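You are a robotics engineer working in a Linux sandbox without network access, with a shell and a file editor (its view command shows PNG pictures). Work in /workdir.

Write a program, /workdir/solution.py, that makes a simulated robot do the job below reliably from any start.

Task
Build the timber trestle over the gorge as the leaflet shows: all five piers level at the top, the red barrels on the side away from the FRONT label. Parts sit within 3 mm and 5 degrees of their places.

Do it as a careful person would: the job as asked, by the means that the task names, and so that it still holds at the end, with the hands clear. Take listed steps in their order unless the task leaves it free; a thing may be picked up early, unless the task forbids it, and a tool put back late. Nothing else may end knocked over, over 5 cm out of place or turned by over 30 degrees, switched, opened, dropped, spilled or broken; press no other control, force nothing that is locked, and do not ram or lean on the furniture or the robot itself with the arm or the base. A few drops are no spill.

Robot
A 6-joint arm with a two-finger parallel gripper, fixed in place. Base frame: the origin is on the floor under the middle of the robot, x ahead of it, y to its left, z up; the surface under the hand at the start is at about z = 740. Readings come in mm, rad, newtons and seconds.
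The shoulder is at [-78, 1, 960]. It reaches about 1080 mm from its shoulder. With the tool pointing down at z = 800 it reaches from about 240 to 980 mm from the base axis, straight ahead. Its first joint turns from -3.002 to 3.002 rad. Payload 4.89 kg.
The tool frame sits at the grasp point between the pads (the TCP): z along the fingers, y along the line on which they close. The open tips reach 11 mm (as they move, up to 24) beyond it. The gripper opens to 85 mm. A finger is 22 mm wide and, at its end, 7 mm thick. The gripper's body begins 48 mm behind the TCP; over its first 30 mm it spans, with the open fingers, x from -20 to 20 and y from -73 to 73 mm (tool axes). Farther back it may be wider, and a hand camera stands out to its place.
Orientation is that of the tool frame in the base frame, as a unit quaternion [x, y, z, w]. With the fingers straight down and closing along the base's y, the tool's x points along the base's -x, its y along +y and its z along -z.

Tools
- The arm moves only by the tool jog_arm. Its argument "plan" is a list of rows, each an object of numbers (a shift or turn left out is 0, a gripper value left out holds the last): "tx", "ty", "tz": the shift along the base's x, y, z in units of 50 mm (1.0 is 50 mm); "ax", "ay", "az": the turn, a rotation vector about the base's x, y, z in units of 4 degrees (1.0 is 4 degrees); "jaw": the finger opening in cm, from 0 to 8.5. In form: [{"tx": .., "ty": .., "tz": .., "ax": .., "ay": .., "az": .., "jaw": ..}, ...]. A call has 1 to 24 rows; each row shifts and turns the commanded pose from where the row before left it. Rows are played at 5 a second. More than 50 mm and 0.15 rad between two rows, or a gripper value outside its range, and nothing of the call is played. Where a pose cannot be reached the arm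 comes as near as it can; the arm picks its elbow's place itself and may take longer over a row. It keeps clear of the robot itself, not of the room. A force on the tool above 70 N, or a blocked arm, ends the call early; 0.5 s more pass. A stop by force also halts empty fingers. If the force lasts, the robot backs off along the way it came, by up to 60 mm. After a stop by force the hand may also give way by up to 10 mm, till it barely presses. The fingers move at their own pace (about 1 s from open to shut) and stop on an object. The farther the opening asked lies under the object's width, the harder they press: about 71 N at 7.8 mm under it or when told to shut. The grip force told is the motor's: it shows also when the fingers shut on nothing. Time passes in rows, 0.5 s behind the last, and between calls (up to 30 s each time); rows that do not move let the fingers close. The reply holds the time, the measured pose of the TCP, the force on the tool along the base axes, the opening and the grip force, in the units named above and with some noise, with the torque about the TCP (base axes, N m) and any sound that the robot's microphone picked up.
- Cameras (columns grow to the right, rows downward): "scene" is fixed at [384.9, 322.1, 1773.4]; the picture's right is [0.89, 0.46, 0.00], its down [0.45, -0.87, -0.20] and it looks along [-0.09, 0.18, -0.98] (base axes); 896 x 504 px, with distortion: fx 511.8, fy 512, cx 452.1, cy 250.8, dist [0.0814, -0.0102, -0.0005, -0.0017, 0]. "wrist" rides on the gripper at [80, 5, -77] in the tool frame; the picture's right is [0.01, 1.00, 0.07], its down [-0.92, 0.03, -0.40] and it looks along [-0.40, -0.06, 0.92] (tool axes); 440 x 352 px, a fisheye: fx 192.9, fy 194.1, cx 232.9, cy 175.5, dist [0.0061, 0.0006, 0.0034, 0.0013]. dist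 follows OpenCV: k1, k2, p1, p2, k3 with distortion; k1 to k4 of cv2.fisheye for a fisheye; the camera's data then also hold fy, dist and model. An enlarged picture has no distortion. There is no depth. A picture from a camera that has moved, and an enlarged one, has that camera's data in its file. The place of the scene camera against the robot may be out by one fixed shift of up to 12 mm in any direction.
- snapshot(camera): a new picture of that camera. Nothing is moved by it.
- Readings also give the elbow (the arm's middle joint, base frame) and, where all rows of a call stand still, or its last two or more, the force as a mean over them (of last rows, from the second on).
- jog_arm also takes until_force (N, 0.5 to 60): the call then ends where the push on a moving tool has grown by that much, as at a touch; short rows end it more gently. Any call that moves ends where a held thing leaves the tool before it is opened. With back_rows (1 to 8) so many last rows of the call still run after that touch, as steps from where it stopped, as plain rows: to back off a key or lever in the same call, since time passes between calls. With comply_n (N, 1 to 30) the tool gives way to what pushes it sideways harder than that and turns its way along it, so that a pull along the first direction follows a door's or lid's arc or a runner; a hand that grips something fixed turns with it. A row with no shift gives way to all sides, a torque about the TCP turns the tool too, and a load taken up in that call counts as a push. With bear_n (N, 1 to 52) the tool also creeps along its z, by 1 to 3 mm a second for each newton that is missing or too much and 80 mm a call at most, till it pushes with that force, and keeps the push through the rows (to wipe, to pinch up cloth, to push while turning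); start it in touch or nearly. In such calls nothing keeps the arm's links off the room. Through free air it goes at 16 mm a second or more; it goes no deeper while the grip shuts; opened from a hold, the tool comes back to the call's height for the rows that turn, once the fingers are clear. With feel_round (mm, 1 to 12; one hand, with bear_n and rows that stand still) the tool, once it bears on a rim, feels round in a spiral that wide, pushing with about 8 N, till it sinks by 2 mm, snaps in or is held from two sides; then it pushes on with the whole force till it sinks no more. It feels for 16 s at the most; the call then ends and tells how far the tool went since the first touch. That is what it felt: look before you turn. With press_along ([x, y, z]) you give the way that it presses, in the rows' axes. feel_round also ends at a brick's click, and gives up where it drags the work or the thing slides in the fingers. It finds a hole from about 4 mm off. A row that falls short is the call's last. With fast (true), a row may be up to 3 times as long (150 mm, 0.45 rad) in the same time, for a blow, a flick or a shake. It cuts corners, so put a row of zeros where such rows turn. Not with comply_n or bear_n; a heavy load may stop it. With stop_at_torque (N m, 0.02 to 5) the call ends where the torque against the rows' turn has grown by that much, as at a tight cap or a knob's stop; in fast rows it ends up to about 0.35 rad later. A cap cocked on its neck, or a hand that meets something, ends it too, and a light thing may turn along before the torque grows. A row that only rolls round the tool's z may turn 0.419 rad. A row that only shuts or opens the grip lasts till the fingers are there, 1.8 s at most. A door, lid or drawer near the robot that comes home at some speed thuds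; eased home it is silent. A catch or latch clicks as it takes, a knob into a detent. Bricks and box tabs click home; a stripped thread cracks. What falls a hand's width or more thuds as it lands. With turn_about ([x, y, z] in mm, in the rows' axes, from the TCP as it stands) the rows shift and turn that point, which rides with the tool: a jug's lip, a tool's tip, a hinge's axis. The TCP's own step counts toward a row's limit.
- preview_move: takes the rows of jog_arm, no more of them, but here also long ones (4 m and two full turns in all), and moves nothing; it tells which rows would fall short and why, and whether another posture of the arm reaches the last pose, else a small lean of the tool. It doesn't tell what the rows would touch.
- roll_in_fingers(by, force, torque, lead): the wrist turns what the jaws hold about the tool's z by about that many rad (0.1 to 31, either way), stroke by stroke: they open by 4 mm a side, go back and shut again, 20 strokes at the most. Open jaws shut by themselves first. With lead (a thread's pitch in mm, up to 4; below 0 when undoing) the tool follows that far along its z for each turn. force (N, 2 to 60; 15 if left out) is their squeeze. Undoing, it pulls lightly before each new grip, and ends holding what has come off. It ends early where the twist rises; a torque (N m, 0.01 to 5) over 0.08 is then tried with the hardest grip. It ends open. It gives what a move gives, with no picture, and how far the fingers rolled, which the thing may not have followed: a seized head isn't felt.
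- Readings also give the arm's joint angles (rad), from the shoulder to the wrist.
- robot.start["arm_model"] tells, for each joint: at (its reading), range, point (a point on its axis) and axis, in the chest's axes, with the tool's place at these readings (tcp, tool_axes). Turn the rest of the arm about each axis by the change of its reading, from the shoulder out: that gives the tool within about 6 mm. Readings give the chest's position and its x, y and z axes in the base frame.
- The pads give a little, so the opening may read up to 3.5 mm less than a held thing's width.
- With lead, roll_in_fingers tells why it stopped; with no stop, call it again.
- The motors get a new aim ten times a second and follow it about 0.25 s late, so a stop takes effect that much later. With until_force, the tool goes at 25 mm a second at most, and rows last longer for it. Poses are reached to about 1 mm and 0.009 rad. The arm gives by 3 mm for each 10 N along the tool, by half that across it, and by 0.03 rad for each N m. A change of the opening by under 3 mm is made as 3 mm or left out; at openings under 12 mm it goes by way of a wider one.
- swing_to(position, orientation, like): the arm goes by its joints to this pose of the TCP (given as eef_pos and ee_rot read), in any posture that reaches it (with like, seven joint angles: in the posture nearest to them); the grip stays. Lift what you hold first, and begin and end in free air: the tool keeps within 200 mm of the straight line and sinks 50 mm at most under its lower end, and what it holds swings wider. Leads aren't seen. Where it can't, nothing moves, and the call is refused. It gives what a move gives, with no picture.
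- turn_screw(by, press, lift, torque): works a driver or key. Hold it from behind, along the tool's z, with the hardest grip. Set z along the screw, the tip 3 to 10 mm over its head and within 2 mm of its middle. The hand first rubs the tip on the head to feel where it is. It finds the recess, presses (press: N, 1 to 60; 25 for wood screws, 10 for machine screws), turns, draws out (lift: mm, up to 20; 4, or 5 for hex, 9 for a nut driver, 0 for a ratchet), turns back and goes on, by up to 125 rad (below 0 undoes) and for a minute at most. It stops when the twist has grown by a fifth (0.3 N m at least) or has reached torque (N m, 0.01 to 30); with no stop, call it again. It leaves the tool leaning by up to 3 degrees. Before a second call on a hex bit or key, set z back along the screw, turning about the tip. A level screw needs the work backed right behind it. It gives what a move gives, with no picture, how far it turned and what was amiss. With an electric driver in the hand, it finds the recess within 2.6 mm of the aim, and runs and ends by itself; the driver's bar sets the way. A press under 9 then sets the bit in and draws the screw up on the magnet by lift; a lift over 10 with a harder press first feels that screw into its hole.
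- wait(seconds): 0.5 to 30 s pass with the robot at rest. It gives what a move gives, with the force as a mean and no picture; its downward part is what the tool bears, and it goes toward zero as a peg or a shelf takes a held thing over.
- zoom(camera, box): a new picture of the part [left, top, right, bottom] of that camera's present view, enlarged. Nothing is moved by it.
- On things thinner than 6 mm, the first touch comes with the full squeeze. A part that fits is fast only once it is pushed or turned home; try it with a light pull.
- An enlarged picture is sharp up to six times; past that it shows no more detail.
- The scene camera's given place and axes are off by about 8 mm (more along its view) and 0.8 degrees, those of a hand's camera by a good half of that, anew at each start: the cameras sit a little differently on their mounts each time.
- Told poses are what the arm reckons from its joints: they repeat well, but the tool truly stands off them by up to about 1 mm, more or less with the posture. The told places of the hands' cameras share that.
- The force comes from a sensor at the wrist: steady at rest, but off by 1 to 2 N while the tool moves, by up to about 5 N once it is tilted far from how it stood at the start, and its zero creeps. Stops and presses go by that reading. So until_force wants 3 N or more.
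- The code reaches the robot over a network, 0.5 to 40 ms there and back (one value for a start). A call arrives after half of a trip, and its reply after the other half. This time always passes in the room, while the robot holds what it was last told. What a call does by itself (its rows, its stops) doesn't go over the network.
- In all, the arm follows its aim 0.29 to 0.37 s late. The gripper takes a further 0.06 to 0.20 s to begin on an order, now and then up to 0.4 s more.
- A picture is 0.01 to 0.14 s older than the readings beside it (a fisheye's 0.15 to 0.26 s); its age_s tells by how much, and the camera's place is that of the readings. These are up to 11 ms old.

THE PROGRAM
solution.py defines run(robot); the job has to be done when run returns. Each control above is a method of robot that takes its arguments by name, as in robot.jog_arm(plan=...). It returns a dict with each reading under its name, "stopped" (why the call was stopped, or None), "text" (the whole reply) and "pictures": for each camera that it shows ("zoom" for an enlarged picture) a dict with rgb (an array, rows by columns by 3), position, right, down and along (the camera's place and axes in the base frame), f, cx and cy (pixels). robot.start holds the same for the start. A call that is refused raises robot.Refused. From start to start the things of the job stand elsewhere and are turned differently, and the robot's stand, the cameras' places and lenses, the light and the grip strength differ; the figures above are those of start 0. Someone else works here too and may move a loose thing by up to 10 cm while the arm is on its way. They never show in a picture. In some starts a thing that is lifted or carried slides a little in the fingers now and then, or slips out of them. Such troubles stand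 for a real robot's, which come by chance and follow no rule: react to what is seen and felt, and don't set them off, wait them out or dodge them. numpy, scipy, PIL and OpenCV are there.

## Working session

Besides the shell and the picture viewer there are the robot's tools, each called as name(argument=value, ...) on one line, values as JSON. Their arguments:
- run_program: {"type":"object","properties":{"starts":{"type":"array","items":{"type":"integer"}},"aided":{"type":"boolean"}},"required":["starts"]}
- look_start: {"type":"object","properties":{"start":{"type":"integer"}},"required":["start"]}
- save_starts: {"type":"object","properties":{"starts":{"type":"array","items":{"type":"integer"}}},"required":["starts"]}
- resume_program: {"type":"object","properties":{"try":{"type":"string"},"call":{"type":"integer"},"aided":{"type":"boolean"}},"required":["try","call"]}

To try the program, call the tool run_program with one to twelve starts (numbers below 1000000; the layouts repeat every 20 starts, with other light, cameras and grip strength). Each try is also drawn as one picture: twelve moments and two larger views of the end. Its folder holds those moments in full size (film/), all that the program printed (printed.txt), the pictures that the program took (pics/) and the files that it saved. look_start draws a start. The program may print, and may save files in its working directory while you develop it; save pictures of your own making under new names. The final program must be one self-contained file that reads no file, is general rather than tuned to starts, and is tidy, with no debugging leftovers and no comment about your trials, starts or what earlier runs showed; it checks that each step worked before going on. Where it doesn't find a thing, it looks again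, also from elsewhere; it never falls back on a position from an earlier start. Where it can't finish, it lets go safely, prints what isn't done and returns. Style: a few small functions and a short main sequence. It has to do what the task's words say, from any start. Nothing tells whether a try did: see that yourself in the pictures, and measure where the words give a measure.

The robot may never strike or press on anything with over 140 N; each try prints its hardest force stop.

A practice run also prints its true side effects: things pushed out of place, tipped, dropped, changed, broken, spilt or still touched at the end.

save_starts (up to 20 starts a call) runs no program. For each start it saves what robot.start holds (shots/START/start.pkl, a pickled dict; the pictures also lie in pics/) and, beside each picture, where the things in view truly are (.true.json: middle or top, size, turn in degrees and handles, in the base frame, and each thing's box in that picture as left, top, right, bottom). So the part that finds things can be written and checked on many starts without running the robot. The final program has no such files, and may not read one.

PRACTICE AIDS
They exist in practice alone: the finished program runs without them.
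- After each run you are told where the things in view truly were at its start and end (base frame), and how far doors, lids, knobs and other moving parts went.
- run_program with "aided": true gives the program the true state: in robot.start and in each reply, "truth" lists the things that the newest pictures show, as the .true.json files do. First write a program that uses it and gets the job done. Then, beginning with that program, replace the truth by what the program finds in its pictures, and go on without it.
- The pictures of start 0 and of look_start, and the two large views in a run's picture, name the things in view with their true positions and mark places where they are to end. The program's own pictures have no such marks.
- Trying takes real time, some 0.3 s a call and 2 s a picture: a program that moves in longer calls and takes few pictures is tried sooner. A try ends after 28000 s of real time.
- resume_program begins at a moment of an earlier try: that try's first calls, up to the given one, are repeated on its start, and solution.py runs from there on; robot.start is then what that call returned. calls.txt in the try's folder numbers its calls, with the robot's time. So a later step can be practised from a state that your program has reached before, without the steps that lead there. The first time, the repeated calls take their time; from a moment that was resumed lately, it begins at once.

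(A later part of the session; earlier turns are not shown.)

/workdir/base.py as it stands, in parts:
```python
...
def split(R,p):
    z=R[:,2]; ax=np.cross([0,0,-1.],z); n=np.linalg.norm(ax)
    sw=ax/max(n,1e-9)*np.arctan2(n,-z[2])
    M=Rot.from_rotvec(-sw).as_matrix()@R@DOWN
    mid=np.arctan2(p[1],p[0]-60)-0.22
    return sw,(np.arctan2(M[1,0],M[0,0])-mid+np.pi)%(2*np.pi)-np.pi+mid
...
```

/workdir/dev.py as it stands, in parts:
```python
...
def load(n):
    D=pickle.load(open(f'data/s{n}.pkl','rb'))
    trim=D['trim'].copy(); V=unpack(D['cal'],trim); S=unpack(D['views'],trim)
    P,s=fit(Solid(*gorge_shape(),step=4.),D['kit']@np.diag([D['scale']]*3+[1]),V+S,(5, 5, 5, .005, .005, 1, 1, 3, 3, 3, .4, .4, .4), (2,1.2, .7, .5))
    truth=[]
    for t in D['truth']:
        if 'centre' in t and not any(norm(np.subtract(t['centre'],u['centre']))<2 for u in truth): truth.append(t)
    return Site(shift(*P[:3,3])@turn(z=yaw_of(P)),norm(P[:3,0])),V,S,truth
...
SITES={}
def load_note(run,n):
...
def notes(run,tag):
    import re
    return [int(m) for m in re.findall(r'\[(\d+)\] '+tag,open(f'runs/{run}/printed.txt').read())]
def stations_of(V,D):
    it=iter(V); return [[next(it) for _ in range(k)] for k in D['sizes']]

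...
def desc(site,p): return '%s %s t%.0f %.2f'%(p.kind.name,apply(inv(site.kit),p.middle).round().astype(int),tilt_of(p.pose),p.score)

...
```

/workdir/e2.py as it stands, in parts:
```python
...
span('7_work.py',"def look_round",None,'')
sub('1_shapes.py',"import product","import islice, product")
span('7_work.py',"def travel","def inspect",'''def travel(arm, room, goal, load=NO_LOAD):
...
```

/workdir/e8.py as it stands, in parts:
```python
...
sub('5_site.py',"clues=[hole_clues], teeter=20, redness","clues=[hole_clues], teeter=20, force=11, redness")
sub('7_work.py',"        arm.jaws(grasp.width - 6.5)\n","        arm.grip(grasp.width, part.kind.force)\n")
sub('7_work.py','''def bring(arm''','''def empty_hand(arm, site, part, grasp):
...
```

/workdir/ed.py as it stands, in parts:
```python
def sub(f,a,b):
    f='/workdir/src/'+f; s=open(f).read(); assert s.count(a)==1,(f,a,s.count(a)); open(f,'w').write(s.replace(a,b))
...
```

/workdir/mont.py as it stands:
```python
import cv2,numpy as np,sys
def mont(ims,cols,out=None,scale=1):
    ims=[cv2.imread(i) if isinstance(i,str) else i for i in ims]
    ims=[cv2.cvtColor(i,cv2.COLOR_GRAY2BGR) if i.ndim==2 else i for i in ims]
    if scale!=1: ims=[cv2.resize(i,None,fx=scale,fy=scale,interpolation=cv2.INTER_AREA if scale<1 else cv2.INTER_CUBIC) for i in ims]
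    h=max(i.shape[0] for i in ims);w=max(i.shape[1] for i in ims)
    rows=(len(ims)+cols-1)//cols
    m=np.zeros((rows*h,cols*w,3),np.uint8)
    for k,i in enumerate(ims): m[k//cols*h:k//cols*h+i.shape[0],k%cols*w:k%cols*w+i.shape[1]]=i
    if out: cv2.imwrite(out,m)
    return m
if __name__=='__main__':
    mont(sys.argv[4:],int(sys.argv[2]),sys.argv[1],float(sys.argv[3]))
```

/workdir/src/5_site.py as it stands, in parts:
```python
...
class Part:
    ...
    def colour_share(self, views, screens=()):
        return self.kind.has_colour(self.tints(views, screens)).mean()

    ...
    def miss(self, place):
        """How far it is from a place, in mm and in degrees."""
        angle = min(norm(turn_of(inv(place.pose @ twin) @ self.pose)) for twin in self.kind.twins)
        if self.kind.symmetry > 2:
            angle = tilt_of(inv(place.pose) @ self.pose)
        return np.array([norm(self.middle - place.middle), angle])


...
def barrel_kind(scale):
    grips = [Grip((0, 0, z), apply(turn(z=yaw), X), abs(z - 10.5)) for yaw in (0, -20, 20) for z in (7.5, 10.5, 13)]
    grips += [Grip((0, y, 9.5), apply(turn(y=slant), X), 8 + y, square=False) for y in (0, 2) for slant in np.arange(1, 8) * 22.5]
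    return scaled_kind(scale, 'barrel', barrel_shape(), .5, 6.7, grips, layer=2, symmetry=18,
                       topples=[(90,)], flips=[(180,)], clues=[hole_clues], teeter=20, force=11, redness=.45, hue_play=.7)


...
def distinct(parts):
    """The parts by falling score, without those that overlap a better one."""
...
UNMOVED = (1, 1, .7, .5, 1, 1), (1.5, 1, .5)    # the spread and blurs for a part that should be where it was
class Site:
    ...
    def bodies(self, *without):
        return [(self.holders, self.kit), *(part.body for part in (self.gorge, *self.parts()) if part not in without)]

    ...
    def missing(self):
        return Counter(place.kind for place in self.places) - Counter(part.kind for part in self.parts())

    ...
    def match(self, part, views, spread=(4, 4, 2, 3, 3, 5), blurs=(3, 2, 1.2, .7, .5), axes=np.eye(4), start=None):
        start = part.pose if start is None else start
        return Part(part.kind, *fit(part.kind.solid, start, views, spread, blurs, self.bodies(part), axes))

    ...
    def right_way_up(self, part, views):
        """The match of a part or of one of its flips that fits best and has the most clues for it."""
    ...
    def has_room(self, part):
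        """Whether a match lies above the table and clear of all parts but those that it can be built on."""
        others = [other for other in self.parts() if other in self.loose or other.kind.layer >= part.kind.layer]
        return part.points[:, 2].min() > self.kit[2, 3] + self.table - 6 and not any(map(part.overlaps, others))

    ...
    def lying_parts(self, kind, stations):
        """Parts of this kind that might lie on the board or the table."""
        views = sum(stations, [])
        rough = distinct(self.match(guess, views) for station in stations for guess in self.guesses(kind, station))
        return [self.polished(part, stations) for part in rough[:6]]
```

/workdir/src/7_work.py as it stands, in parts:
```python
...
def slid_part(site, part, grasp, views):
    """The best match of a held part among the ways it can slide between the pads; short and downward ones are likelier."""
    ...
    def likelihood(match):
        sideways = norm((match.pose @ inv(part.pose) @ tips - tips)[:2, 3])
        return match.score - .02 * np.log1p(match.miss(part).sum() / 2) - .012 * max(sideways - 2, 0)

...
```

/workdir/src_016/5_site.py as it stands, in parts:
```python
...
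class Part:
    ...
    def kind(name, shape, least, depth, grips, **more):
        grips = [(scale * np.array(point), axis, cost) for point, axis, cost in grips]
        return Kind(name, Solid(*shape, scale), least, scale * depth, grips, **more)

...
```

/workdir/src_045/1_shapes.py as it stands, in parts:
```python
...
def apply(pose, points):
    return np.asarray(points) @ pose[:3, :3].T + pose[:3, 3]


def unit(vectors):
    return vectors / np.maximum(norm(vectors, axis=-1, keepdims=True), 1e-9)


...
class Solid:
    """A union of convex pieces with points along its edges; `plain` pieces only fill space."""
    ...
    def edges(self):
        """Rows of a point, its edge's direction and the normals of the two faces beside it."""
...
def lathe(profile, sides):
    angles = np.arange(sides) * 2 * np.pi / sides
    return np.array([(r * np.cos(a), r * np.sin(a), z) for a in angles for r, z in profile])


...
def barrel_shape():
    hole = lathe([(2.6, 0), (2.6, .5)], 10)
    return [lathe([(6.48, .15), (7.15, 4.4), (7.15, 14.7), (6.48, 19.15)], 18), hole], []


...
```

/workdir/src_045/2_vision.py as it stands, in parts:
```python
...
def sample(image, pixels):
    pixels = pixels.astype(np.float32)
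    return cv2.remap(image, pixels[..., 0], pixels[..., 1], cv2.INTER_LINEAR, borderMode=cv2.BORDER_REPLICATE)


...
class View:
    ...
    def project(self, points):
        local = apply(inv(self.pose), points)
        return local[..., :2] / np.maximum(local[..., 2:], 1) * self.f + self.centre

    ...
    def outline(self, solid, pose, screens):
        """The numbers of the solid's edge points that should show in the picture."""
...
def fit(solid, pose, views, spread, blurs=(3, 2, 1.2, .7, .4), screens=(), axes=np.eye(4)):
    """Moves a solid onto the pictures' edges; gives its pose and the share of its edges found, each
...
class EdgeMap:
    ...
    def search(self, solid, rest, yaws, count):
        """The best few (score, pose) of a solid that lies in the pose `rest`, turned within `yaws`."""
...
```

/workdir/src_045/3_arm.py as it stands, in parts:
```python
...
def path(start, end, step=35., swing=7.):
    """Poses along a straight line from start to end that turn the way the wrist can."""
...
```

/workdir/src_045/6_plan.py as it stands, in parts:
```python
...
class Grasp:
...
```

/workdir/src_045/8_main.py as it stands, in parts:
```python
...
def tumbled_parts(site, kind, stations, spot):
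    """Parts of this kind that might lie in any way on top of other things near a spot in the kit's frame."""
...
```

resume_program(try="047_start126", call=494)

```text
start 126: the program ran to its end; ended at 820 s after 184 calls; force stops 0; side effects: none; picture: runs/053_start126/film.png
truly, at the start (base frame, mm): shortest timber pier middle [392.0, 883.0, 772.0], turned -165.0 degrees; medium timber pier middle [-185.0, 736.0, 787.0], turned 15.0 degrees; tallest timber pier middle [-127.0, 744.0, 796.0], turned -165.0 degrees; tall timber pier middle [334.0, 873.0, 792.0], turned 15.0 degrees; short timber pier middle [-240.0, 714.0, 778.0], turned -165.0 degrees; stone abutment middle [-282.0, 674.0, 765.0], turned 8.0 degrees; long stringer middle [164.0, 624.0, 756.0], turned -162.0 degrees; track deck middle [-161.0, 632.0, 757.0], turned -159.0 degrees; red water barrel middle [-148.0, 584.0, 760.0], turned 106.0 degrees; stone abutment middle [417.0, 780.0, 774.0], turned 118.0 degrees; long stringer middle [185.0, 692.0, 756.0], turned -172.0 degrees; track deck middle [541.0, 755.0, 753.0], turned -62.0 degrees; red water barrel middle [467.0, 724.0, 760.0], turned 18.0 degrees
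truly, at the end (base frame, mm): shortest timber pier middle [-1.0, 778.0, 829.0], turned -165.0 degrees; medium timber pier middle [50.0, 799.0, 820.0], turned 15.0 degrees; tallest timber pier middle [104.0, 806.0, 805.0], turned -165.0 degrees; tall timber pier middle [156.0, 826.0, 814.0], turned 15.0 degrees; short timber pier middle [210.0, 834.0, 823.0], turned -165.0 degrees; stone abutment middle [263.0, 848.0, 839.0], turned 15.0 degrees; long stringer middle [101.0, 821.0, 852.0], turned -165.0 degrees; track deck middle [23.0, 784.0, 860.0], turned -165.0 degrees; red water barrel middle [40.0, 837.0, 858.0], turned 108.0 degrees; stone abutment middle [-54.0, 764.0, 839.0], turned -165.0 degrees; long stringer middle [109.0, 791.0, 852.0], turned -165.0 degrees; track deck middle [186.0, 828.0, 860.0], turned -165.0 degrees; red water barrel middle [145.0, 865.0, 858.0], turned 20.0 degrees
                                                                                                                                                                                                                                                                                                                                                                                                                                                                                                                                                                                                                                                                                                                                                                                                                                                                                                                                                                                                                                                                                                                                                                                                                                                                                                                                                                                                                                                                                                                                        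                                                                                                                                                                                                                                                                                                                                                                                                                                                                                                                                                                                                                                                                                                                                                                                                                                                                                                                                                                                 BUILT 13 ['barrel: it has slid so that the hand cannot seat it @85'] t 166
```

```bash
cd /workdir && cat runs/053_start126/printed.txt | tr -s ' ' | cut -c1-170 | grep -v settle | head -60
```

```text
 [1] survey 
 gorge in survey 0.66 [0.2 0.1]
missing [] []
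Next: the barrel
 call 31 t 19
 plan: width 14.0 cost 1.5 at [ 0. -0. 7.] lean 5 -> 0, to place [0. 0.]
 [2] inspect n2 score 0.86 moved [0.5 0.7]
 width 13.9 of 14.0, force 15
 [3] inspect n2 score 0.81 moved [0.4 0.5]
 miss [0.8 0.3]
Next: the barrel
 call 54 t 50
 plan: width 14.0 cost 0.0 at [ 0. -0. 4.] lean 0 -> 0, to place [0. 0.]
 [4] inspect n2 score 0.82 moved [0.8 0.2]
 width 13.9 of 14.0, force 16
 [5] held n1 1s score 0.56 slid [ 1.5 -0.2 -5.3] [ -0. -11. -0.]
 [6] gorge n1 score 0.51 off [0.2 0.4 0. ] [0. 0.08 0. ]
 !! at [ 27. 44. 168.] 13.9 16.2 None
 [7] held n1 1s score 0.56 slid [ 0.1 -0.2 -0.1] [-0. 0.1 -0. ]
 hover: off [ 0.2 -0.3] down: off [ 0.1 -0.3 6.5] [-0.1 0.1 -0.1] [0.4, 0.2, 0.5] 7: the force on
Trouble: it has slid so that the hand cannot seat it
 [8] survey 
 gorge in survey 0.63 [0.2 0. ]
missing [] []
Next: the barrel
 call 118 t 107
 plan: width 14.0 cost 0.0 at [0. 1. 4.] lean 10 -> 10, to place [0. 0.]
 [9] inspect n2 score 0.84 moved [0.3 0.2]
 width 13.9 of 14.0, force 16
 [10] held n1 1s score 0.54 slid [-0.2 -0.3 0.4] [-0. 0.3 0. ]
 [11] gorge n1 score 0.53 off [0.1 0.8 0.1] [ 0.01 0.06 -0. ]
 hover: off [-0.1 -0.4] down: off [0.2 0.5 0.4] [ 0.4 0.2 -0. ] [0.4, -0.2, 5.8] 
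 [12] inspect n2 score 0.88 moved [1.2 0.3]
 miss [1.3 0.3]
 [13] survey 
 gorge in survey 0.67 [0.1 0. ]
missing [] []
 BUILT 13 ['barrel: it has slid so that the hand cannot seat it @85'] t 166
```

```bash
cd /workdir && export OMP_NUM_THREADS=1 OPENBLAS_NUM_THREADS=1 && cat > t49.py <<'E'
from dev import *
ims=[]
for run,n in (('053_start126',5),('051_start126',27),('051_start126',55)):
    V,site,part,D=load_note(run,n)
    tool=V[0].screens[0][1]
    m=site.match(part,V,(1.5,.4,1.5,.5,1,.4),(.8,.5,.3,.3),tool)
    print(m.score,m.miss(part))
    for pose in (D['seen'],m.pose):
        im=cv2.resize(np.uint8(255*(V[0].rgb[:,:,::-1]/255)**.6),None,fx=1.4,fy=1.4,interpolation=cv2.INTER_CUBIC)
        s=part.kind.solid
        for p in (V[0].project(apply(pose,s.edges[V[0].outline(s,pose,[]),0]))+.5)*1.4-.5: cv2.circle(im,tuple(p.round().astype(int)),2,(0,255,0),-1)
        ims.append(im)
mont(ims[::2]+ims[1::2],3,'v/a.png')
E
python3 t49.py
```

```text
0.4918769821247208 [0.23600972 0.13106931]
0.4831867356679595 [0.46599948 0.25811147]
0.4419851026484431 [0.46180244 0.09029283]
```

View /workdir/v/a.png

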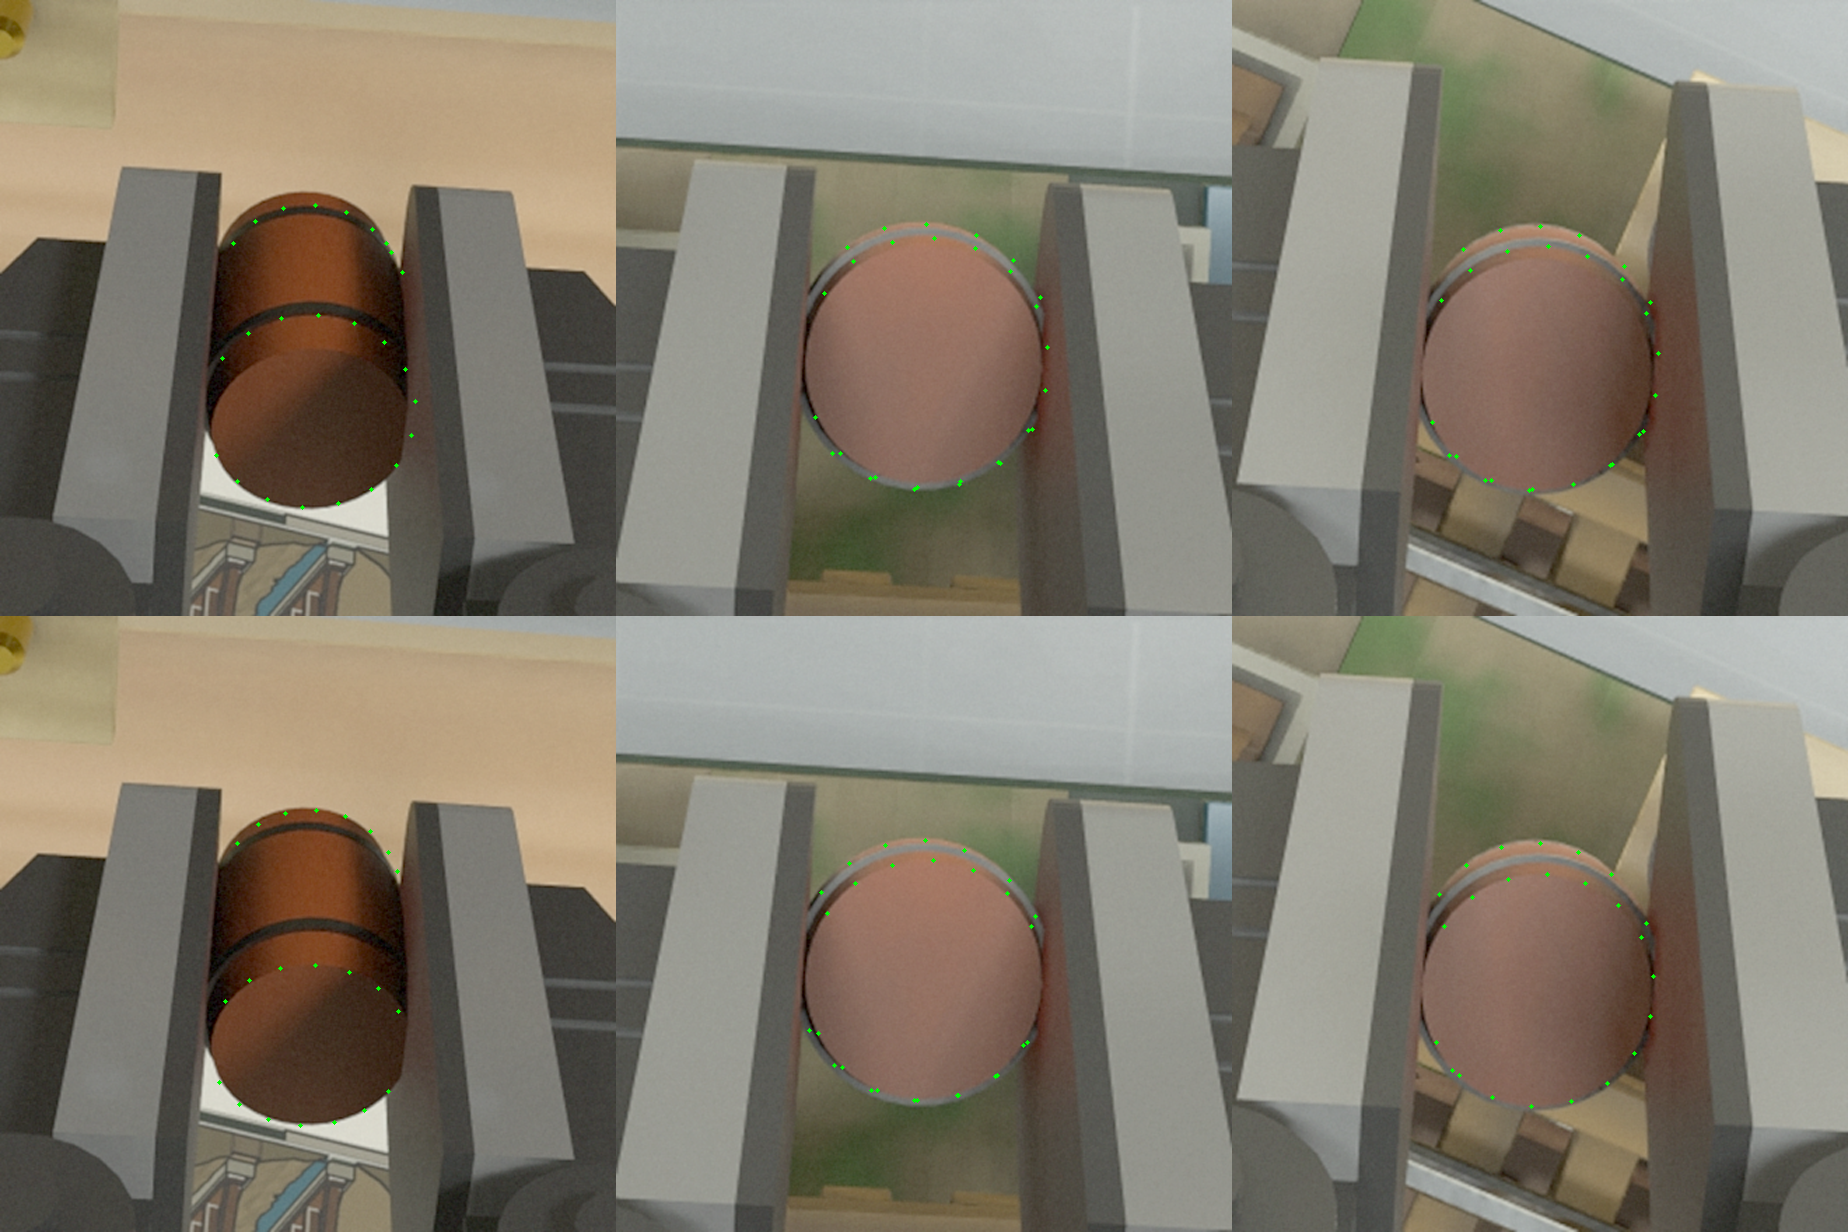

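```bash
cd /workdir && export OMP_NUM_THREADS=1 OPENBLAS_NUM_THREADS=1 && cat > t50.py <<'E'
from dev import *
import os
prof=[]
for run in sorted(os.listdir('runs')):
    if run[:3] not in('040','045'): continue
    for n in notes(run,'held')[-2:]:
        V,site,part,D=load_note(run,n)
        if D['kind']!='barrel' or Part(part.kind,D['seen']).miss(part).sum()>1.5: continue
        v=V[0]; e=apply(inv(D['seen']),v.eye); d=unit(e[:2]); zs=np.arange(0,19.2,.1)
        if norm(e[:2])<60: continue
        p=apply(D['seen'],site.scale*np.c_[np.outer(np.ones(len(zs))*7.2,d),zs])
        c=sample(v.rgb,v.project(p[None]))[0].astype(float); prof.append(np.log((c[:,0]+5)/(c[:,1]+5)))
    SITES.clear()
prof=np.array(prof); print(len(prof))
m=np.median(prof,0)
print([(round(z,1),round(x,2)) for z,x in zip(zs.tolist(),m.tolist()) if 2.5<z<6 or 13.3<z<17])
E
python3 t50.py; sed -n '/^def hole_clues/,/^def pier_kind/p' src/4_kit.py src/5_site.py
```

```text
43
[(2.6, 1.15), (2.7, 1.14), (2.8, 1.13), (2.9, 1.09), (3.0, 1.05), (3.1, 1.0), (3.2, 0.93), (3.3, 0.87), (3.4, 0.79), (3.5, 0.64), (3.6, 0.46), (3.7, 0.3), (3.8, 0.22), (3.9, 0.21), (4.0, 0.25), (4.1, 0.33), (4.2, 0.53), (4.3, 0.75), (4.4, 0.87), (4.5, 0.99), (4.6, 1.03), (4.7, 1.07), (4.8, 1.1), (4.9, 1.14), (5.0, 1.16), (5.1, 1.19), (5.2, 1.2), (5.3, 1.2), (5.4, 1.19), (5.5, 1.19), (5.6, 1.2), (5.7, 1.19), (5.8, 1.19), (5.9, 1.19), (13.4, 1.23), (13.5, 1.23), (13.6, 1.23), (13.7, 1.22), (13.8, 1.22), (13.9, 1.23), (14.0, 1.23), (14.1, 1.22), (14.2, 1.23), (14.3, 1.23), (14.4, 1.23), (14.5, 1.23), (14.6, 1.22), (14.7, 1.21), (14.8, 1.16), (14.9, 1.08), (15.0, 1.01), (15.1, 0.94), (15.2, 0.8), (15.3, 0.63), (15.4, 0.38), (15.5, 0.26), (15.6, 0.19), (15.7, 0.18), (15.8, 0.18), (15.9, 0.2), (16.0, 0.25), (16.1, 0.34), (16.2, 0.46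), (16.3, 0.69), (16.4, 0.98), (16.5, 1.1), (16.6, 1.1), (16.7, 1.08), (16.8, 1.11), (16.9, 1.16)]
def hole_clues(part, view, screens):
    """A barrel's lower end has a dark hole in the middle."""
    for end in (-1, 1):
        z = max(end * part.kind.solid.corners[:, 2].max(), 0)
        rings = apply(part.pose, lathe([(1, z), (4.5, z)], 12))
        if end * unit(apply(inv(part.pose), view.eye))[2] > .35 and view.sees(rings, screens).all():
            inner, outer = sample(view.rgb, view.project(rings.reshape(12, 2, 3))).mean((0, 2))
            yield end * np.clip(6 * (inner / outer - .85), -1, 1)


def scaled_kind(scale, name, shape, least, depth, grips, **more):
    grips = [replace(grip, point=scale * np.array(grip.point), reach=scale * grip.reach) for grip in grips]
    return Kind(name, Solid(*shape, scale), least, scale * depth, grips, **more)


def pier_kind(scale, rank):
```

```bash
cd /workdir && export OMP_NUM_THREADS=1 OPENBLAS_NUM_THREADS=1 && cat > t51.py <<'E'
from dev import *
import os
data=[]
for run in sorted(os.listdir('runs')):
    if run[:3] not in('045',): continue
    for tag in ('held','inspect'):
      for n in notes(run,tag)[-2:]:
        V,site,part,D=load_note(run,n)
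        if D['kind']!='barrel' or Part(part.kind,D['seen']).miss(part).sum()>2: continue
        data.append((tag,V,site.scale,D['seen']))
    SITES.clear()
print(len(data))
def shape(r,z0,z1,h,rb=7.15,re=6.48):
    hole = lathe([(2.6, 0), (2.6, .5)], 10)
    return [lathe([(re, .15), (rb, 4.4), (rb, 14.7), (re, 19.15)], 18), hole]+([lathe([(r,z-h),(r,z+h)],18) for z in (z0,z1)] if r else []), []
def ev(*a):
    S={}; out={'held':[],'inspect':[]}
    for tag,V,s,pose in data:
        if s not in S: S[s]=Solid(*shape(*a),s)
        p,sc=fit(S[s],pose,V,(1.5,.4,1.5,.5,1,.4) if tag=='held' else (2,2,1,1,1,2),(.8,.5,.3,.3),(),V[0].screens[0][1])
        d=(inv(V[0].screens[0][1])@(p-pose))@np.r_[S[s].middle,1]
        out[tag].append((sc,*d[:3],norm(d)))
    print(a,*[np.mean(o,0).round(3) for o in out.values()])
ev(0,0,0,0)
for r in (7.18,7.25,7.35): ev(r,3.8,15.6,.5)
for z0 in (3.4,3.6,4.0): ev(7.2,z0,15.6,.5)
for z1 in (15.2,15.4,15.8): ev(7.2,3.8,z1,.5)
for h in (.35,.65): ev(7.2,3.8,15.6,h)
E
python3 t51.py
```

```text
45
(0, 0, 0, 0) [ 0.576  0.01  -0.025 -0.027  0.128] [ 0.786 -0.004  0.004 -0.006  0.047]
(7.18, 3.8, 15.6, 0.5) [ 0.587  0.043 -0.025 -0.055  0.153] [ 0.772 -0.006  0.003  0.022  0.086]
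(7.25, 3.8, 15.6, 0.5) [ 0.584 -0.019 -0.029 -0.017  0.134] [ 0.771 -0.019 -0.002 -0.02   0.095]
(7.35, 3.8, 15.6, 0.5) [ 0.576 -0.092 -0.026  0.028  0.16 ] [ 0.76  -0.036 -0.003 -0.069  0.117]
(7.2, 3.4, 15.6, 0.5) [ 0.577 -0.102 -0.025  0.046  0.161] [ 0.769 -0.024  0.004 -0.032  0.097]
(7.2, 3.6, 15.6, 0.5) [ 0.584 -0.035 -0.026 -0.004  0.131] [ 0.771 -0.017  0.001 -0.012  0.09 ]
(7.2, 4.0, 15.6, 0.5) [ 0.58   0.086 -0.028 -0.087  0.184] [ 0.772 -0.003  0.003  0.04   0.086]
(7.2, 3.8, 15.2, 0.5) [ 0.566 -0.028 -0.028 -0.023  0.14 ] [ 0.765 -0.015  0.001 -0.049  0.101]
(7.2, 3.8, 15.4, 0.5) [ 0.578 -0.002 -0.028 -0.037  0.138] [ 0.769 -0.013  0.001 -0.011  0.093]
(7.2, 3.8, 15.8, 0.5) [ 0.586  0.052 -0.027 -0.05   0.155] [ 0.775 -0.009  0.001  0.038  0.084]
(7.2, 3.8, 15.6, 0.35) [ 0.572  0.027 -0.026 -0.039  0.145] [ 0.769 -0.013  0.003  0.008  0.092]
(7.2, 3.8, 15.6, 0.65) [ 0.588  0.029 -0.03  -0.052  0.15 ] [ 0.778 -0.016  0.001  0.03   0.082]
```

```bash
cd /workdir && export OMP_NUM_THREADS=1 OPENBLAS_NUM_THREADS=1 && python3 - <<'E'
from ed import *
sub('1_shapes.py','''    hole = lathe([(2.6, 0), (2.6, .5)], 10)
    return [lathe([(6.48, .15), (7.15, 4.4), (7.15, 14.7), (6.48, 19.15)], 18), hole], []''',
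'''    hole, hoops = lathe([(2.6, 0), (2.6, .5)], 10), [lathe([(7.22, z), (7.22, z + 1.2)], 18) for z in (3.1, 15)]
    return [lathe([(6.48, .15), (7.15, 4.4), (7.15, 14.7), (6.48, 19.15)], 18), hole, *hoops], []''')
sub('7_work.py','''        sideways = norm((match.pose @ inv(part.pose) @ tips - tips)[:2, 3])
        return match.score - .02 * np.log1p(match.miss(part).sum() / 2) - .012 * max(sideways - 2, 0)''',
'''        x, y, z = (match.pose @ inv(part.pose) @ tips - tips)[:3, 3]
        return match.score - .02 * np.log1p(match.miss(part).sum() / 2) - .012 * max(norm([x, y, max(z, 0)]) - 2, 0)''')
E
cat > t52.py <<'E'
from dev import *
import os,re
cnt=0
for run in sorted(os.listdir('runs')):
    if not ('033'<=run[:3]) or not os.path.exists(f'runs/{run}/n001.pkl'): continue
    for n in notes(run,'held'):
        D=pickle.load(open(f'runs/{run}/n{n:03d}.pkl','rb'))
        big=norm((D['seen']-D['before'])[:3,3])>2
        if D['kind']!='barrel' and not big: continue
        V,site,part,D=load_note(run,n)
        tool=V[0].screens[0][1]; g=Grasp(inv(part.pose)@tool,V[0].opening,0,0,True)
        s=slid_part(site,part,g,V); old=Part(part.kind,D['seen']); cnt+=1
        if s.miss(old).sum()>1.2 or (D['kind']=='barrel' and old.miss(part).sum()>3):
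            print(run,n,D['kind'],'old',(old.middle-part.middle).round(1),old.miss(part)[1].round(),'new',(s.middle-part.middle).round(1),s.miss(part)[1].round(),round(s.score,2),flush=True)
    SITES.clear()
print(cnt)
E
timeout 570 python3 t52.py
```

```text
Traceback (most recent call last):
  File "/workdir/t52.py", line 11, in <module>
    tool=V[0].screens[0][1]; g=Grasp(inv(part.pose)@tool,V[0].opening,0,0,True)
                                                         ^^^^^^^^^^^^
AttributeError: 'View' object has no attribute 'opening'
```

```bash
cd /workdir && export OMP_NUM_THREADS=1 OPENBLAS_NUM_THREADS=1 && sed -i "s/V\[0\].opening/D['views'][0]['opening']/" t52.py && timeout 570 python3 t52.py
```

```text
036_start69 8 abutment old [-4.1 -0.2 -0.6] 22.0 new [  4.6  -0.1 -23.4] 2.0 0.55
036_start69 9 abutment old [  5.5   0.2 -13.4] 25.0 new [  4.9  -0.2 -23.4] 3.0 0.49
036_start69 18 abutment old [ 0.  -0.2  1.9] 8.0 new [  1.1  -0.4 -14. ] 3.0 0.72
038_start62 66 barrel old [-0.8  0.   0.7] 0.0 new [-0.7  0.7 -0.1] 0.0 0.55
039_start60 59 barrel old [0.1 0.2 0.2] 1.0 new [ 0.1  0.7 -0.5] 0.0 0.51
039_start60 61 barrel old [0.6 0.1 0.3] 1.0 new [ 0.5  0.5 -0.4] 0.0 0.54
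039_start65 65 barrel old [  0.1   0.7 -11.2] 20.0 new [ 0.1 -0.1 -8.9] 17.0 0.26
039_start65 66 barrel old [ -0.3  -1.7 -14.8] 2.0 new [ 0.3  2.2 -5.6] 18.0 0.14
039_start65 71 barrel old [-0.  -0.2 -5.9] 1.0 new [  0.4   3.  -12.1] 22.0 0.25
039_start65 72 barrel old [ -0.    0.1 -12.9] 15.0 new [-0.2 -1.4 -1. ] 19.0 0.13
039_start65 77 barrel old [-0.2  0.6 -1. ] 0.0 new [-0.1  1.1 -1.7] 1.0 0.49
040_start77 66 barrel old [ 0.  -0.2  0.7] 0.0 new [ 0.1  0.4 -0. ] 0.0 0.59
040_start78 73 barrel old [ 0.  -0.1  0.1] 0.0 new [-0.2 -0.4  0.6] 1.0 0.63
040_start80 64 barrel old [ 0.5  0.5 -0.6] 0.0 new [0.6 0.  0.1] 0.0 0.59
040_start81 78 barrel old [ -0.1  -0.8 -13.4] 10.0 new [-0.1 -0.5 -0.2] 0.0 0.18
040_start81 79 barrel old [ -0.5  -2.3 -14.5] 2.0 new [ 0.   0.4 -1.2] 0.0 0.08
040_start81 84 barrel old [-0.1 -0.5  0.8] 0.0 new [-0.   0.   0.2] 1.0 0.63
040_start88 67 barrel old [-0.  -0.1 -0. ] 0.0 new [ 0.   0.  -3.6] 15.0 0.12
040_start88 68 barrel old [-0.  -0.3 -0.1] 0.0 new [ 0.3  2.  -7.2] 16.0 0.15
040_start92 72 barrel old [ 0.2 -0.  -0.1] 1.0 new [ 0.2 -0.5  0.6] 0.0 0.6
045_start84 58 barrel old [0.9 7.9 7.4] 7.0 new [-0.2  0.1  0.7] 0.0 0.16
045_start84 60 barrel old [ 1.4 10.4  4.1] 5.0 new [0.3 1.4 2.6] 0.0 0.24
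045_start84 73 barrel old [-0.3 -0.2  0.4] 3.0 new [-0.3 -0.2  0.1] 2.0 0.66
045_start85 64 barrel old [ 0.1 -0.5  1.2] 0.0 new [0.2 0.4 0.1] 0.0 0.57
047_start126 76 barrel old [-0.2 -0.2  0.5] 1.0 new [-0.6  0.1 -0.6] 1.0 0.65
047_start126 80 barrel old [-0.3  0.1  4.1] 0.0 new [-0.1 -0.2  0.7] 0.0 0.57
047_start126 82 barrel old [-0.2  0.3  0.3] 3.0 new [-0.1  0.3 -1.2] 1.0 0.57
047_start126 84 barrel old [-0.1  0.6  0.4] 0.0 new [-0.2  0.6 -2.5] 2.0 0.61
047_start126 98 barrel old [-0.5  0.2  6.4] 2.0 new [ 0.  -0.3  0.7] 0.0 0.54
047_start126 118 barrel old [ 0.2 -0.4  1. ] 0.0 new [ 0.2 -0.1  0.3] 1.0 0.66
051_start126 11 barrel old [0.  0.2 0. ] 0.0 new [-0.3  0.6 -1.2] 0.0 0.65
051_start126 13 barrel old [-0.1  0.4  6.9] 1.0 new [-0.2  0.6  6.3] 2.0 0.64
051_start126 15 barrel old [-0.2  1.1  3.3] 22.0 new [ 0.  -0.1  0.1] 0.0 0.62
051_start126 27 barrel old [-0.2  0.3  5. ] 2.0 new [0.  0.1 0.8] 0.0 0.57
051_start126 29 barrel old [ 0.3  0.4 -1. ] 0.0 new [ 0.2  0.5 -4.3] 1.0 0.62
051_start126 36 barrel old [-0.3  0.8  7. ] 1.0 new [-0.3  0.7  7.3] 0.0 0.57
051_start126 55 barrel old [-0.5  0.2  5.4] 3.0 new [ 0.1 -0.2 -0.4] 1.0 0.54
052_start126 15 barrel old [0. 0. 0.] 0.0 new [-0.1  0.3 -0.5] 1.0 0.6
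053_start126 5 barrel old [ 1.  -3.1  5.2] 11.0 new [-0.1  0.4 -0.4] 0.0 0.52
053_start126 7 barrel old [0.2 0.  0.1] 0.0 new [-0.6  2.4 -5.9] 11.0 0.56
194
```

```bash
cd /workdir && export OMP_NUM_THREADS=1 OPENBLAS_NUM_THREADS=1 && cat > t53.py <<'E'
from dev import *
import os,re
for run in sorted(os.listdir('runs')):
    if run[:3] not in ('039','040','045','047'): continue
    V,site,part,D=load_note(run,1); st=stations_of(V,D)
    _,site,_,_=load_note(run,2)
    true=[p for p in site.loose if p.kind.name=='barrel']; site.loose=[p for p in site.loose if p not in true]
    kind=site.places[-1].kind; f=distinct(site.lying_parts(kind,st))
    f=[p for p in f if site.has_room(p) and p.colour_share(V,site.bodies())>.45]
    print(run,[round(max([float(p.score) for p in f if p.miss(t)[0]<3],default=0),2) for t in true],'false',[round(float(p.score),2) for p in f if all(p.miss(t)[0]>=3 for t in true)][:2],flush=True)
    SITES.clear()
E
cat > t54.py <<'E'
from dev import *
import os,re
ok=0; lo=[]
for run in sorted(os.listdir('runs')):
    if not ('022'<=run[:3]) or not os.path.exists(f'runs/{run}/n001.pkl'): continue
    for n in notes(run,'sides'):
        D=pickle.load(open(f'runs/{run}/n{n:03d}.pkl','rb'))
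        if D['kind']!='barrel': continue
        V,site,part,D=load_note(run,n)
        import io,contextlib; b=io.StringIO()
        with contextlib.redirect_stdout(b): s=site.right_way_up(part,V)
        m=s.miss(Part(part.kind,D['seen']))
        if m[0]>1.5 or m[1]>10: print(run,n,m.round(1),b.getvalue(),flush=True)
        else: ok+=1
    SITES.clear()
print('same',ok)
E
(timeout 570 python3 t53.py > o1.txt 2>&1 &) ; timeout 560 python3 t54.py; sleep 45; cat o1.txt
```

```text
022_start45 62 [2.7 0. ]    t0 0.01 +3.5/4   t180 0.01 -3.5/4
022_start45 88 [ 2.5 16.9]    t90 0.57 -1.0/1   t90 0.60 +0.8/1
022_start45 92 [1.000e-01 1.793e+02]    t90 0.54 -1.0/1   t90 0.57 +0.7/1
022_start45 106 [ 2.3 13.4]    t90 0.56 -1.0/1   t90 0.60 +0.8/1
029_start45 26 [1.000e-01 1.799e+02]    t90 0.58 +0.0/0   t90 0.58 +0.6/1
051_start126 45 [2. 0.]    t0 0.02 +1.8/2   t180 0.02 -1.8/2
051_start126 63 [7.9 3.1]    t7 0.12 +3.4/4   t174 0.11 -2.0/4
same 112
039_start60 [0.67, 0.56] false []
039_start63 [0.74, 0.63] false []
039_start64 [0.64, 0.58] false []
039_start65 [0.66, 0.63] false []
039_start66 [0.72, 0.67] false []
039_start67 [0.68, 0.66] false []
039_start68 [0.69, 0.61] false []
039_start70 [0.64, 0.64] false []
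039_start71 [0.74, 0.68] false []
039_start73 [0.75, 0.65] false []
040_start74 [0.65, 0.62] false []
040_start75 [0.6, 0.56] false []
040_start76 [0.63, 0.66] false []
040_start77 [0.58, 0.58] false []
040_start78 [0.72, 0.64] false []
040_start79 [0.69, 0.6] false []
040_start80 [0.73, 0.57] false []
040_start81 [0.72, 0.65] false []
040_start82 [0.65, 0.59] false []
040_start88 [0.7, 0.6] false []
040_start89 [0.71, 0.62] false []
040_start92 [0.64, 0.57] false []
045_start65 [0.64, 0.65] false []
```

```bash
cd /workdir && sleep 60; tail -14 o1.txt; for r in runs/039* runs/040* runs/045* runs/047*; do grep -m1 '^missing' $r/printed.txt | grep -o "'barrel', [^)]*" | awk '{printf "%s ", $NF}'; echo -n '| '; done
```

```text
045_start68 [0.68, 0.6] false []
045_start76 [0.69, 0.6] false []
045_start81 [0.71, 0.61] false []
045_start83 [0.69, 0.63] false []
045_start84 [0.65, 0.6] false []
045_start85 [0.71, 0.69] false []
045_start86 [0.68, 0.67] false []
045_start87 [0.74, 0.68] false []
045_start90 [0.7, 0.54] false []
045_start98 [0.69, 0.65] false []
045_start99 [0.7, 0.67] false []
047_start126 [0.7, 0.58] false []
047_start127 [0.71, 0.65] false []
047_start129 [0.63, 0.51] false []
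0.8 0.72 | 0.88 0.71 | 0.82 0.76 | 0.86 0.82 | 0.86 0.83 | 0.84 0.81 | 0.82 0.79 | 0.8 0.72 | 0.85 0.82 | 0.87 0.79 | 0.81 0.79 | 0.75 0.68 | 0.8 0.75 | 0.77 0.74 | 0.86 0.82 | 0.87 0.74 | 0.88 0.73 | 0.85 0.84 | 0.83 0.77 | 0.84 0.78 | 0.9 0.8 | 0.77 0.71 | 0.85 0.83 | 0.8 0.79 | 0.84 0.79 | 0.86 0.79 | 0.84 0.7 | 0.83 0.79 | 0.87 0.85 | 0.81 0.79 | 0.87 0.83 | 0.85 0.7 | 0.83 0.82 | 0.85 0.81 | 0.82 0.71 | 0.86 0.78 | 0.78 0.64 | 
```

```bash
cd /workdir && export OMP_NUM_THREADS=1 OPENBLAS_NUM_THREADS=1 && python3 - <<'E'
from ed import *
sub('4_kit.py',"barrel_shape(), .5, 6.7","barrel_shape(), .42, 6.7")
E
cat > t55.py <<'E'
from dev import *
import os,re
on,off=[],[]
for run in sorted(os.listdir('runs')):
    if run[:3] not in ('039','040','045','047'): continue
    for n in notes(run,'survey'):
        V,site,part,D=load_note(run,n)
        for pl in site.places[-2:]:
            if pl in site.built: on.append(site.match(site.built[pl],V,*UNMOVED).score)
            else:
                m=site.match(pl,V,*UNMOVED); off.append((round(float(m.score),2),round(float(m.colour_share(V,site.bodies())),2)))
    SITES.clear()
print('on pin',np.sort(on)[:8].round(2),np.median(on)); print('empty',sorted(off)[-8:])
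E
cat > t56.py <<'E'
from dev import *
import os,re
for run in sorted(os.listdir('runs')):
    if not '030'<=run[:3]<='051' or run[:3]=='047' or not os.path.exists(f'runs/{run}/n001.pkl'): continue
    txt=open(f'runs/{run}/printed.txt').read(); k=0
    for n in notes(run,'close'):
        S,site,_,DS=load_note(run,n-1); V,site,part,D=load_note(run,n); kind=site.places[-1].kind
        if kind not in site.missing() or k>1: continue
        k+=1
        f=site.lying_parts(kind,stations_of(S,DS))+tumbled_parts(site,kind,stations_of(V,D),D['spot'])
        f=[p for p in distinct(f) if site.has_room(p) and p.colour_share(S+V,site.bodies())>.45]
        print(run,n,[desc(site,p)[7:] for p in f[:3]],'| was',re.search(r'\[%d\] close.*?\nmissing (.*?)\n'%n,txt,re.S).group(1).replace("'barrel', ",'')[:90],flush=True)
    SITES.clear()
E
(timeout 570 python3 t56.py > o1.txt 2>&1 &) ; timeout 560 python3 t55.py; sleep 330; cat o1.txt
```

```text
on pin [0.45 0.46 0.46 0.47 0.48 0.49 0.5  0.51] 0.5886846867972575
empty [(0.11, 0.0), (0.11, 0.0), (0.11, 0.0), (0.12, 0.0), (0.12, 0.0), (0.12, 0.0), (0.13, 0.0), (0.13, 0.0)]
030_start45 2 ['[ 91 -92   6] t88 0.50'] | was [] [([91.0, -92.0, 7.0], 98, 0.68)]
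030_start45 14 ['[ 27 -86   9] t1 0.65'] | was [] [([27.0, -86.0, 9.0], 1, 0.77)]
031_start48 85 ['[ 304 -110    8] t93 0.67'] | was [] [([304.0, -110.0, 8.0], 92, 0.75)]
036_start69 98 ['[  21 -107    6] t93 0.59'] | was [] [([20.0, -107.0, 6.0], 87, 0.68)]
036_start69 107 ['[ 194 -151    9] t1 0.61'] | was [] [([194.0, -151.0, 9.0], 0, 0.76)]
039_start65 68 ['[ 191 -191   10] t0 0.70'] | was [] [([191.0, -191.0, 9.0], 0, 0.83)]
039_start65 74 ['[ 181 -192    9] t0 0.69'] | was [] [([181.0, -192.0, 9.0], 0, 0.84)]
040_start76 20 ['[ 266 -173    9] t0 0.71'] | was [] [('abutment', [355.0, 38.0, 23.0], 0, 0.48), ([266.0, -173.0, 9.0], 0, 0.79)]
040_start81 81 ['[ -56 -154    9] t0 0.74'] | was [] [([-56.0, -154.0, 9.0], 0, 0.87)]
040_start88 70 ['[  56 -155    7] t89 0.53'] | was [] [([56.0, -155.0, 6.0], 90, 0.72)]
040_start88 74 ['[  74 -138    7] t88 0.50'] | was [] [([74.0, -138.0, 7.0], 88, 0.68)]
045_start84 62 ['[-314 -189    9] t0 0.76'] | was [] [([-314.0, -189.0, 9.0], 0, 0.87)]
045_start84 70 ['[  79 -142    7] t91 0.52'] | was [] [([79.0, -142.0, 7.0], 91, 0.7)]
051_start126 2 ['[-63  47 108] t7 0.73'] | was ['barrel'] []
051_start126 8 ['[-9 84  9] t0 0.62', '[-146 -192   26] t20 0.28'] | was ['barrel'] []Traceback (most recent call last):
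  File "<stdin>", line 2, in <module>
  File "/workdir/ed.py", line 2, in sub
    f='/workdir/src/'+f; s=open(f).read(); assert s.count(a)==1,(f,a,s.count(a)); open(f,'w').write(s.replace(a,b))
                                                  ^^^^^^^^^^^^^
AssertionError: ('/workdir/src/4_kit.py', 'barrel_shape(), .5, 6.7', 0)
```

```bash
cd /workdir && grep -n "barrel_shape()" src/*.py | cut -c1-150 && python3 - <<'E'
from ed import *
sub('5_site.py',"barrel_shape(), .5, 6.7","barrel_shape(), .38, 6.7")
E
./opt.sh ""; cat o1.txt | tail -3; cat src/4_kit.py
cat > chk.py <<'E'
# reads "start N" + "truly, at the end" lines from stdin and measures each part against its place
import sys,re,numpy as np
for line in sys.stdin:
    if ':' not in line: continue
    name,rest=line.split(':',1)
    v=np.array([float(x) for x in re.findall(r'-?\d+\.?\d*',rest)]).reshape(-1,4)
    P=v[:,:3]; ab=P[[5,9]]; d=P[4]-P[0]; u=ab[0]-ab[1]; u=u*np.sign(u@d); s=np.linalg.norm(u)/336; u/=np.linalg.norm(u)
    R=np.array([u,[-u[1],u[0],0],[0,0,1]]); o=ab.mean(0)-[0,0,90.25*s]; L=(P-o)@R.T; yaw=np.degrees(np.arctan2(u[1],u[0]))
    N=[(-112,0,80.3),(-56,6.97,70.85),(0,0,56.3),(56,6.13,64.85),(112,0,74.3)]
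    N=np.array(N+[(168*np.sign(L[5,0]),0,90.25),(0,16*np.sign(L[6,1]),104),(87.2*np.sign(L[7,0]),0,111.65),(56*np.sign(L[8,0]),47,110.6),(-168*np.sign(L[5,0]),0,90.25),(0,-16*np.sign(L[6,1]),104),(-87.2*np.sign(L[7,0]),0,111.65),(-56*np.sign(L[8,0]),47,110.6)])*s
    e=np.linalg.norm(L-N,axis=1); a=(v[:,3]-yaw+90)%180-90; a[[8,12]]=0
    for k in (1,3): a[k]=(v[k,3]-yaw+180)%360-180
    for k in (5,9): a[k]=(v[k,3]-yaw+180*(L[k,0]<0)+180)%360-180
    print(name,'scale %.3f worst %.1f mm (#%d) %.1f deg'%(s,e.max(),e.argmax(),abs(a).max()))
E
python3 chk.py <<'E'
120: 91 649 825 -169 142 666 816 11 196 670 802 -169 246 686 810 11 300 691 819 -169 352 701 834 11 198 655 847 -169 277 687 855 11 135 703 854 0 39 638 834 -169 193 685 847 -169 115 654 855 11 239 724 854 0
126: -1 778 829 -165 50 799 820 15 104 806 805 -165 159 827 814 15 210 835 823 -165 263 849 839 15 100 821 852 -165 22 785 860 -165 39 837 858 0 -54 764 839 -165 108 791 852 -165 186 828 860 -165 145 867 859 0
E
```

```text
src/1_shapes.py:207:def barrel_shape():
src/5_site.py:195:    return scaled_kind(scale, 'barrel', barrel_shape(), .5, 6.7, grips, layer=2, symmetry=18,
1767 solution.py
045_start84 70 ['[  79 -142    7] t91 0.52'] | was [] [([79.0, -142.0, 7.0], 91, 0.7)]
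051_start126 2 ['[-63  47 108] t7 0.73'] | was ['barrel'] []
051_start126 8 ['[-9 84  9] t0 0.62', '[-146 -192   26] t20 0.28'] | was ['barrel'] []


# ---------------------------------------------------------------- finding the kit

TABLE_Z = 740    # roughly; the true height is measured


def station(kit, x, y, z, yaw, lean):
    """A tool pose to look from, given in the kit's frame."""
    return within_reach(shift(*kit[:3, 3]) @ turn(z=yaw_of(kit)) @ shift(x, y, z) @ turn(z=yaw) @ turn(y=-lean) @ DOWN)


def search_gorge(views, frame, reach, yaws, cell):
    """The score, pose and scale of the gorge's best match in pictures taken from one place."""
    edges = EdgeMap([views], frame, -np.array(reach), reach, cell)
    return max(((*found, scale) for scale in (.89, .92, .95, .98, 1.01, 1.04)
                for found in edges.search(Solid(*gorge_shape(), scale, 6.), np.eye(4), yaws, 1)),
               key=lambda found: found[0], default=(0, frame, 1))


def spot_gorge(arm, aside):
    """The gorge's score and rough pose in the scene camera, with the arm swung aside by so many degrees."""
    height, width = arm.robot.start['pictures']['scene']['rgb'].shape[:2]
    x, y, _ = arm.robot.start['eef_pos']
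    ahead = turn(z=np.degrees(np.arctan2(y, x)))
    if aside:
        arm.go(shift(z=max(1080 - arm.aim[2, 3], 0)) @ arm.aim, within_reach(turn(z=aside) @ ahead @ shift(400, 0, 1080) @ DOWN))
    view = View(arm.call('zoom', camera='scene', box=[0, 0, width, height])['pictures']['zoom'])
    score, pose, _ = search_gorge([view], ahead @ shift(650, 0, TABLE_Z + 9) @ turn(z=-90), (750, 500), (-90, 90), 3.)
    return score, pose @ turn(z=180 * (pose[:2, 1] @ pose[:2, 3] < 0))


def measure_gorge(arm, rough):
    """The gorge's pose, scale and share of edges found. Seeing it from all sides also trims the hand camera."""
    gorge, points = Solid(*gorge_shape(), step=4.), grid(np.arange(-200, 201, 20), (-55, 55), (20, 66))
    arm.trim[:] = np.eye(4)
    arm.go(shift(z=max(1050 - arm.aim[2, 3], 0)) @ arm.aim, station(rough, 0, -10, 300, 90, 0))
    views = arm.look(apply(rough, points * (1.2, 1.5, 1)), span=.7)
    _, pose, scale = search_gorge(views, rough, (340, 200), (-10, 10), 2.)
    fits = [fit(gorge, pose @ turn(z=yaw) @ np.diag([scale] * 3 + [1]), views, (5, 5, 10, .6, .6, 2), (2, 1, .5))
            for yaw in (0, 180)]
    pose, eye = max(fits, key=lambda result: result[1])[0], views[0].eye
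    pose = shift(*pose[:3, 3]) @ turn(z=yaw_of(pose)) @ np.diag([scale] * 3 + [1])
    guesses = [shift(*eye) @ np.diag([size] * 3 + [1]) @ shift(*-eye) @ pose for size in np.arange(.92, 1.09, .015)]
    for place in ((-70, -70, 220, 55, 15), (-70, -10, 210, 5, 0), (-210, 0, 220, 90, -15), (0, -130, 170, 90, 28),
                  (210, -10, 220, 90, -5), (70, -20, 200, 178, 0)):
        arm.go(station(pose, *place))
        views += arm.look(apply(pose, points), margin=.03)
        fits = [fit(gorge, guess, views, (3, 3, 3, .01, .01, 1), (3, 2, 1.5)) for guess in guesses]
        pose, support = fit(gorge, max(fits, key=lambda result: result[1])[0], views,
                            (5, 5, 5, .005, .005, 1, 1, 3, 3, 3, .4, .4, .4), (4, 3, 2, 1.2, .7, .5))
        guesses = [pose]
    return shift(*pose[:3, 3]) @ turn(z=yaw_of(pose)), norm(pose[:3, 0]), support


def find_kit(arm):
    """The kit's pose and scale."""
    for aside, least in ((0, .46), (-30, .42), (30, .35), (-50, 0)):
        score, rough = spot_gorge(arm, aside)
        print('spot', aside, score)  #DEV
        if score > least:
            pose, scale, support = measure_gorge(arm, rough)
            print('gorge support', support)  #DEV
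            if support > .5:
                return pose, scale
    raise Trouble('the gorge was not found')


def survey(arm, kit, count):
    """Pictures of the board and the table around it, by station; each spot shows from two or more.
    Each survey, by its count, looks from other places."""
    stations, reach = [], 560 + 60 * (count > 0)
    for k, x in enumerate(np.linspace(400, -400, 6) + (0, 40, -40)[count % 3]):
        y = (-105, -10)[(k + count) % 2]
        arm.go(station(kit, x, y, 310, 90, -8 - y / 10))
        area = grid(np.linspace(max(x - 240, -reach), min(x + 240, reach), 13), np.linspace(260 - reach, 170, 13), (0,))
        stations.append(arm.look(apply(kit, area), span=.85, margin=.06))
    return stations
120 scale 0.950 worst 1.4 mm (#7) 0.4 deg
126 scale 0.977 worst 3.3 mm (#3) 0.0 deg
```

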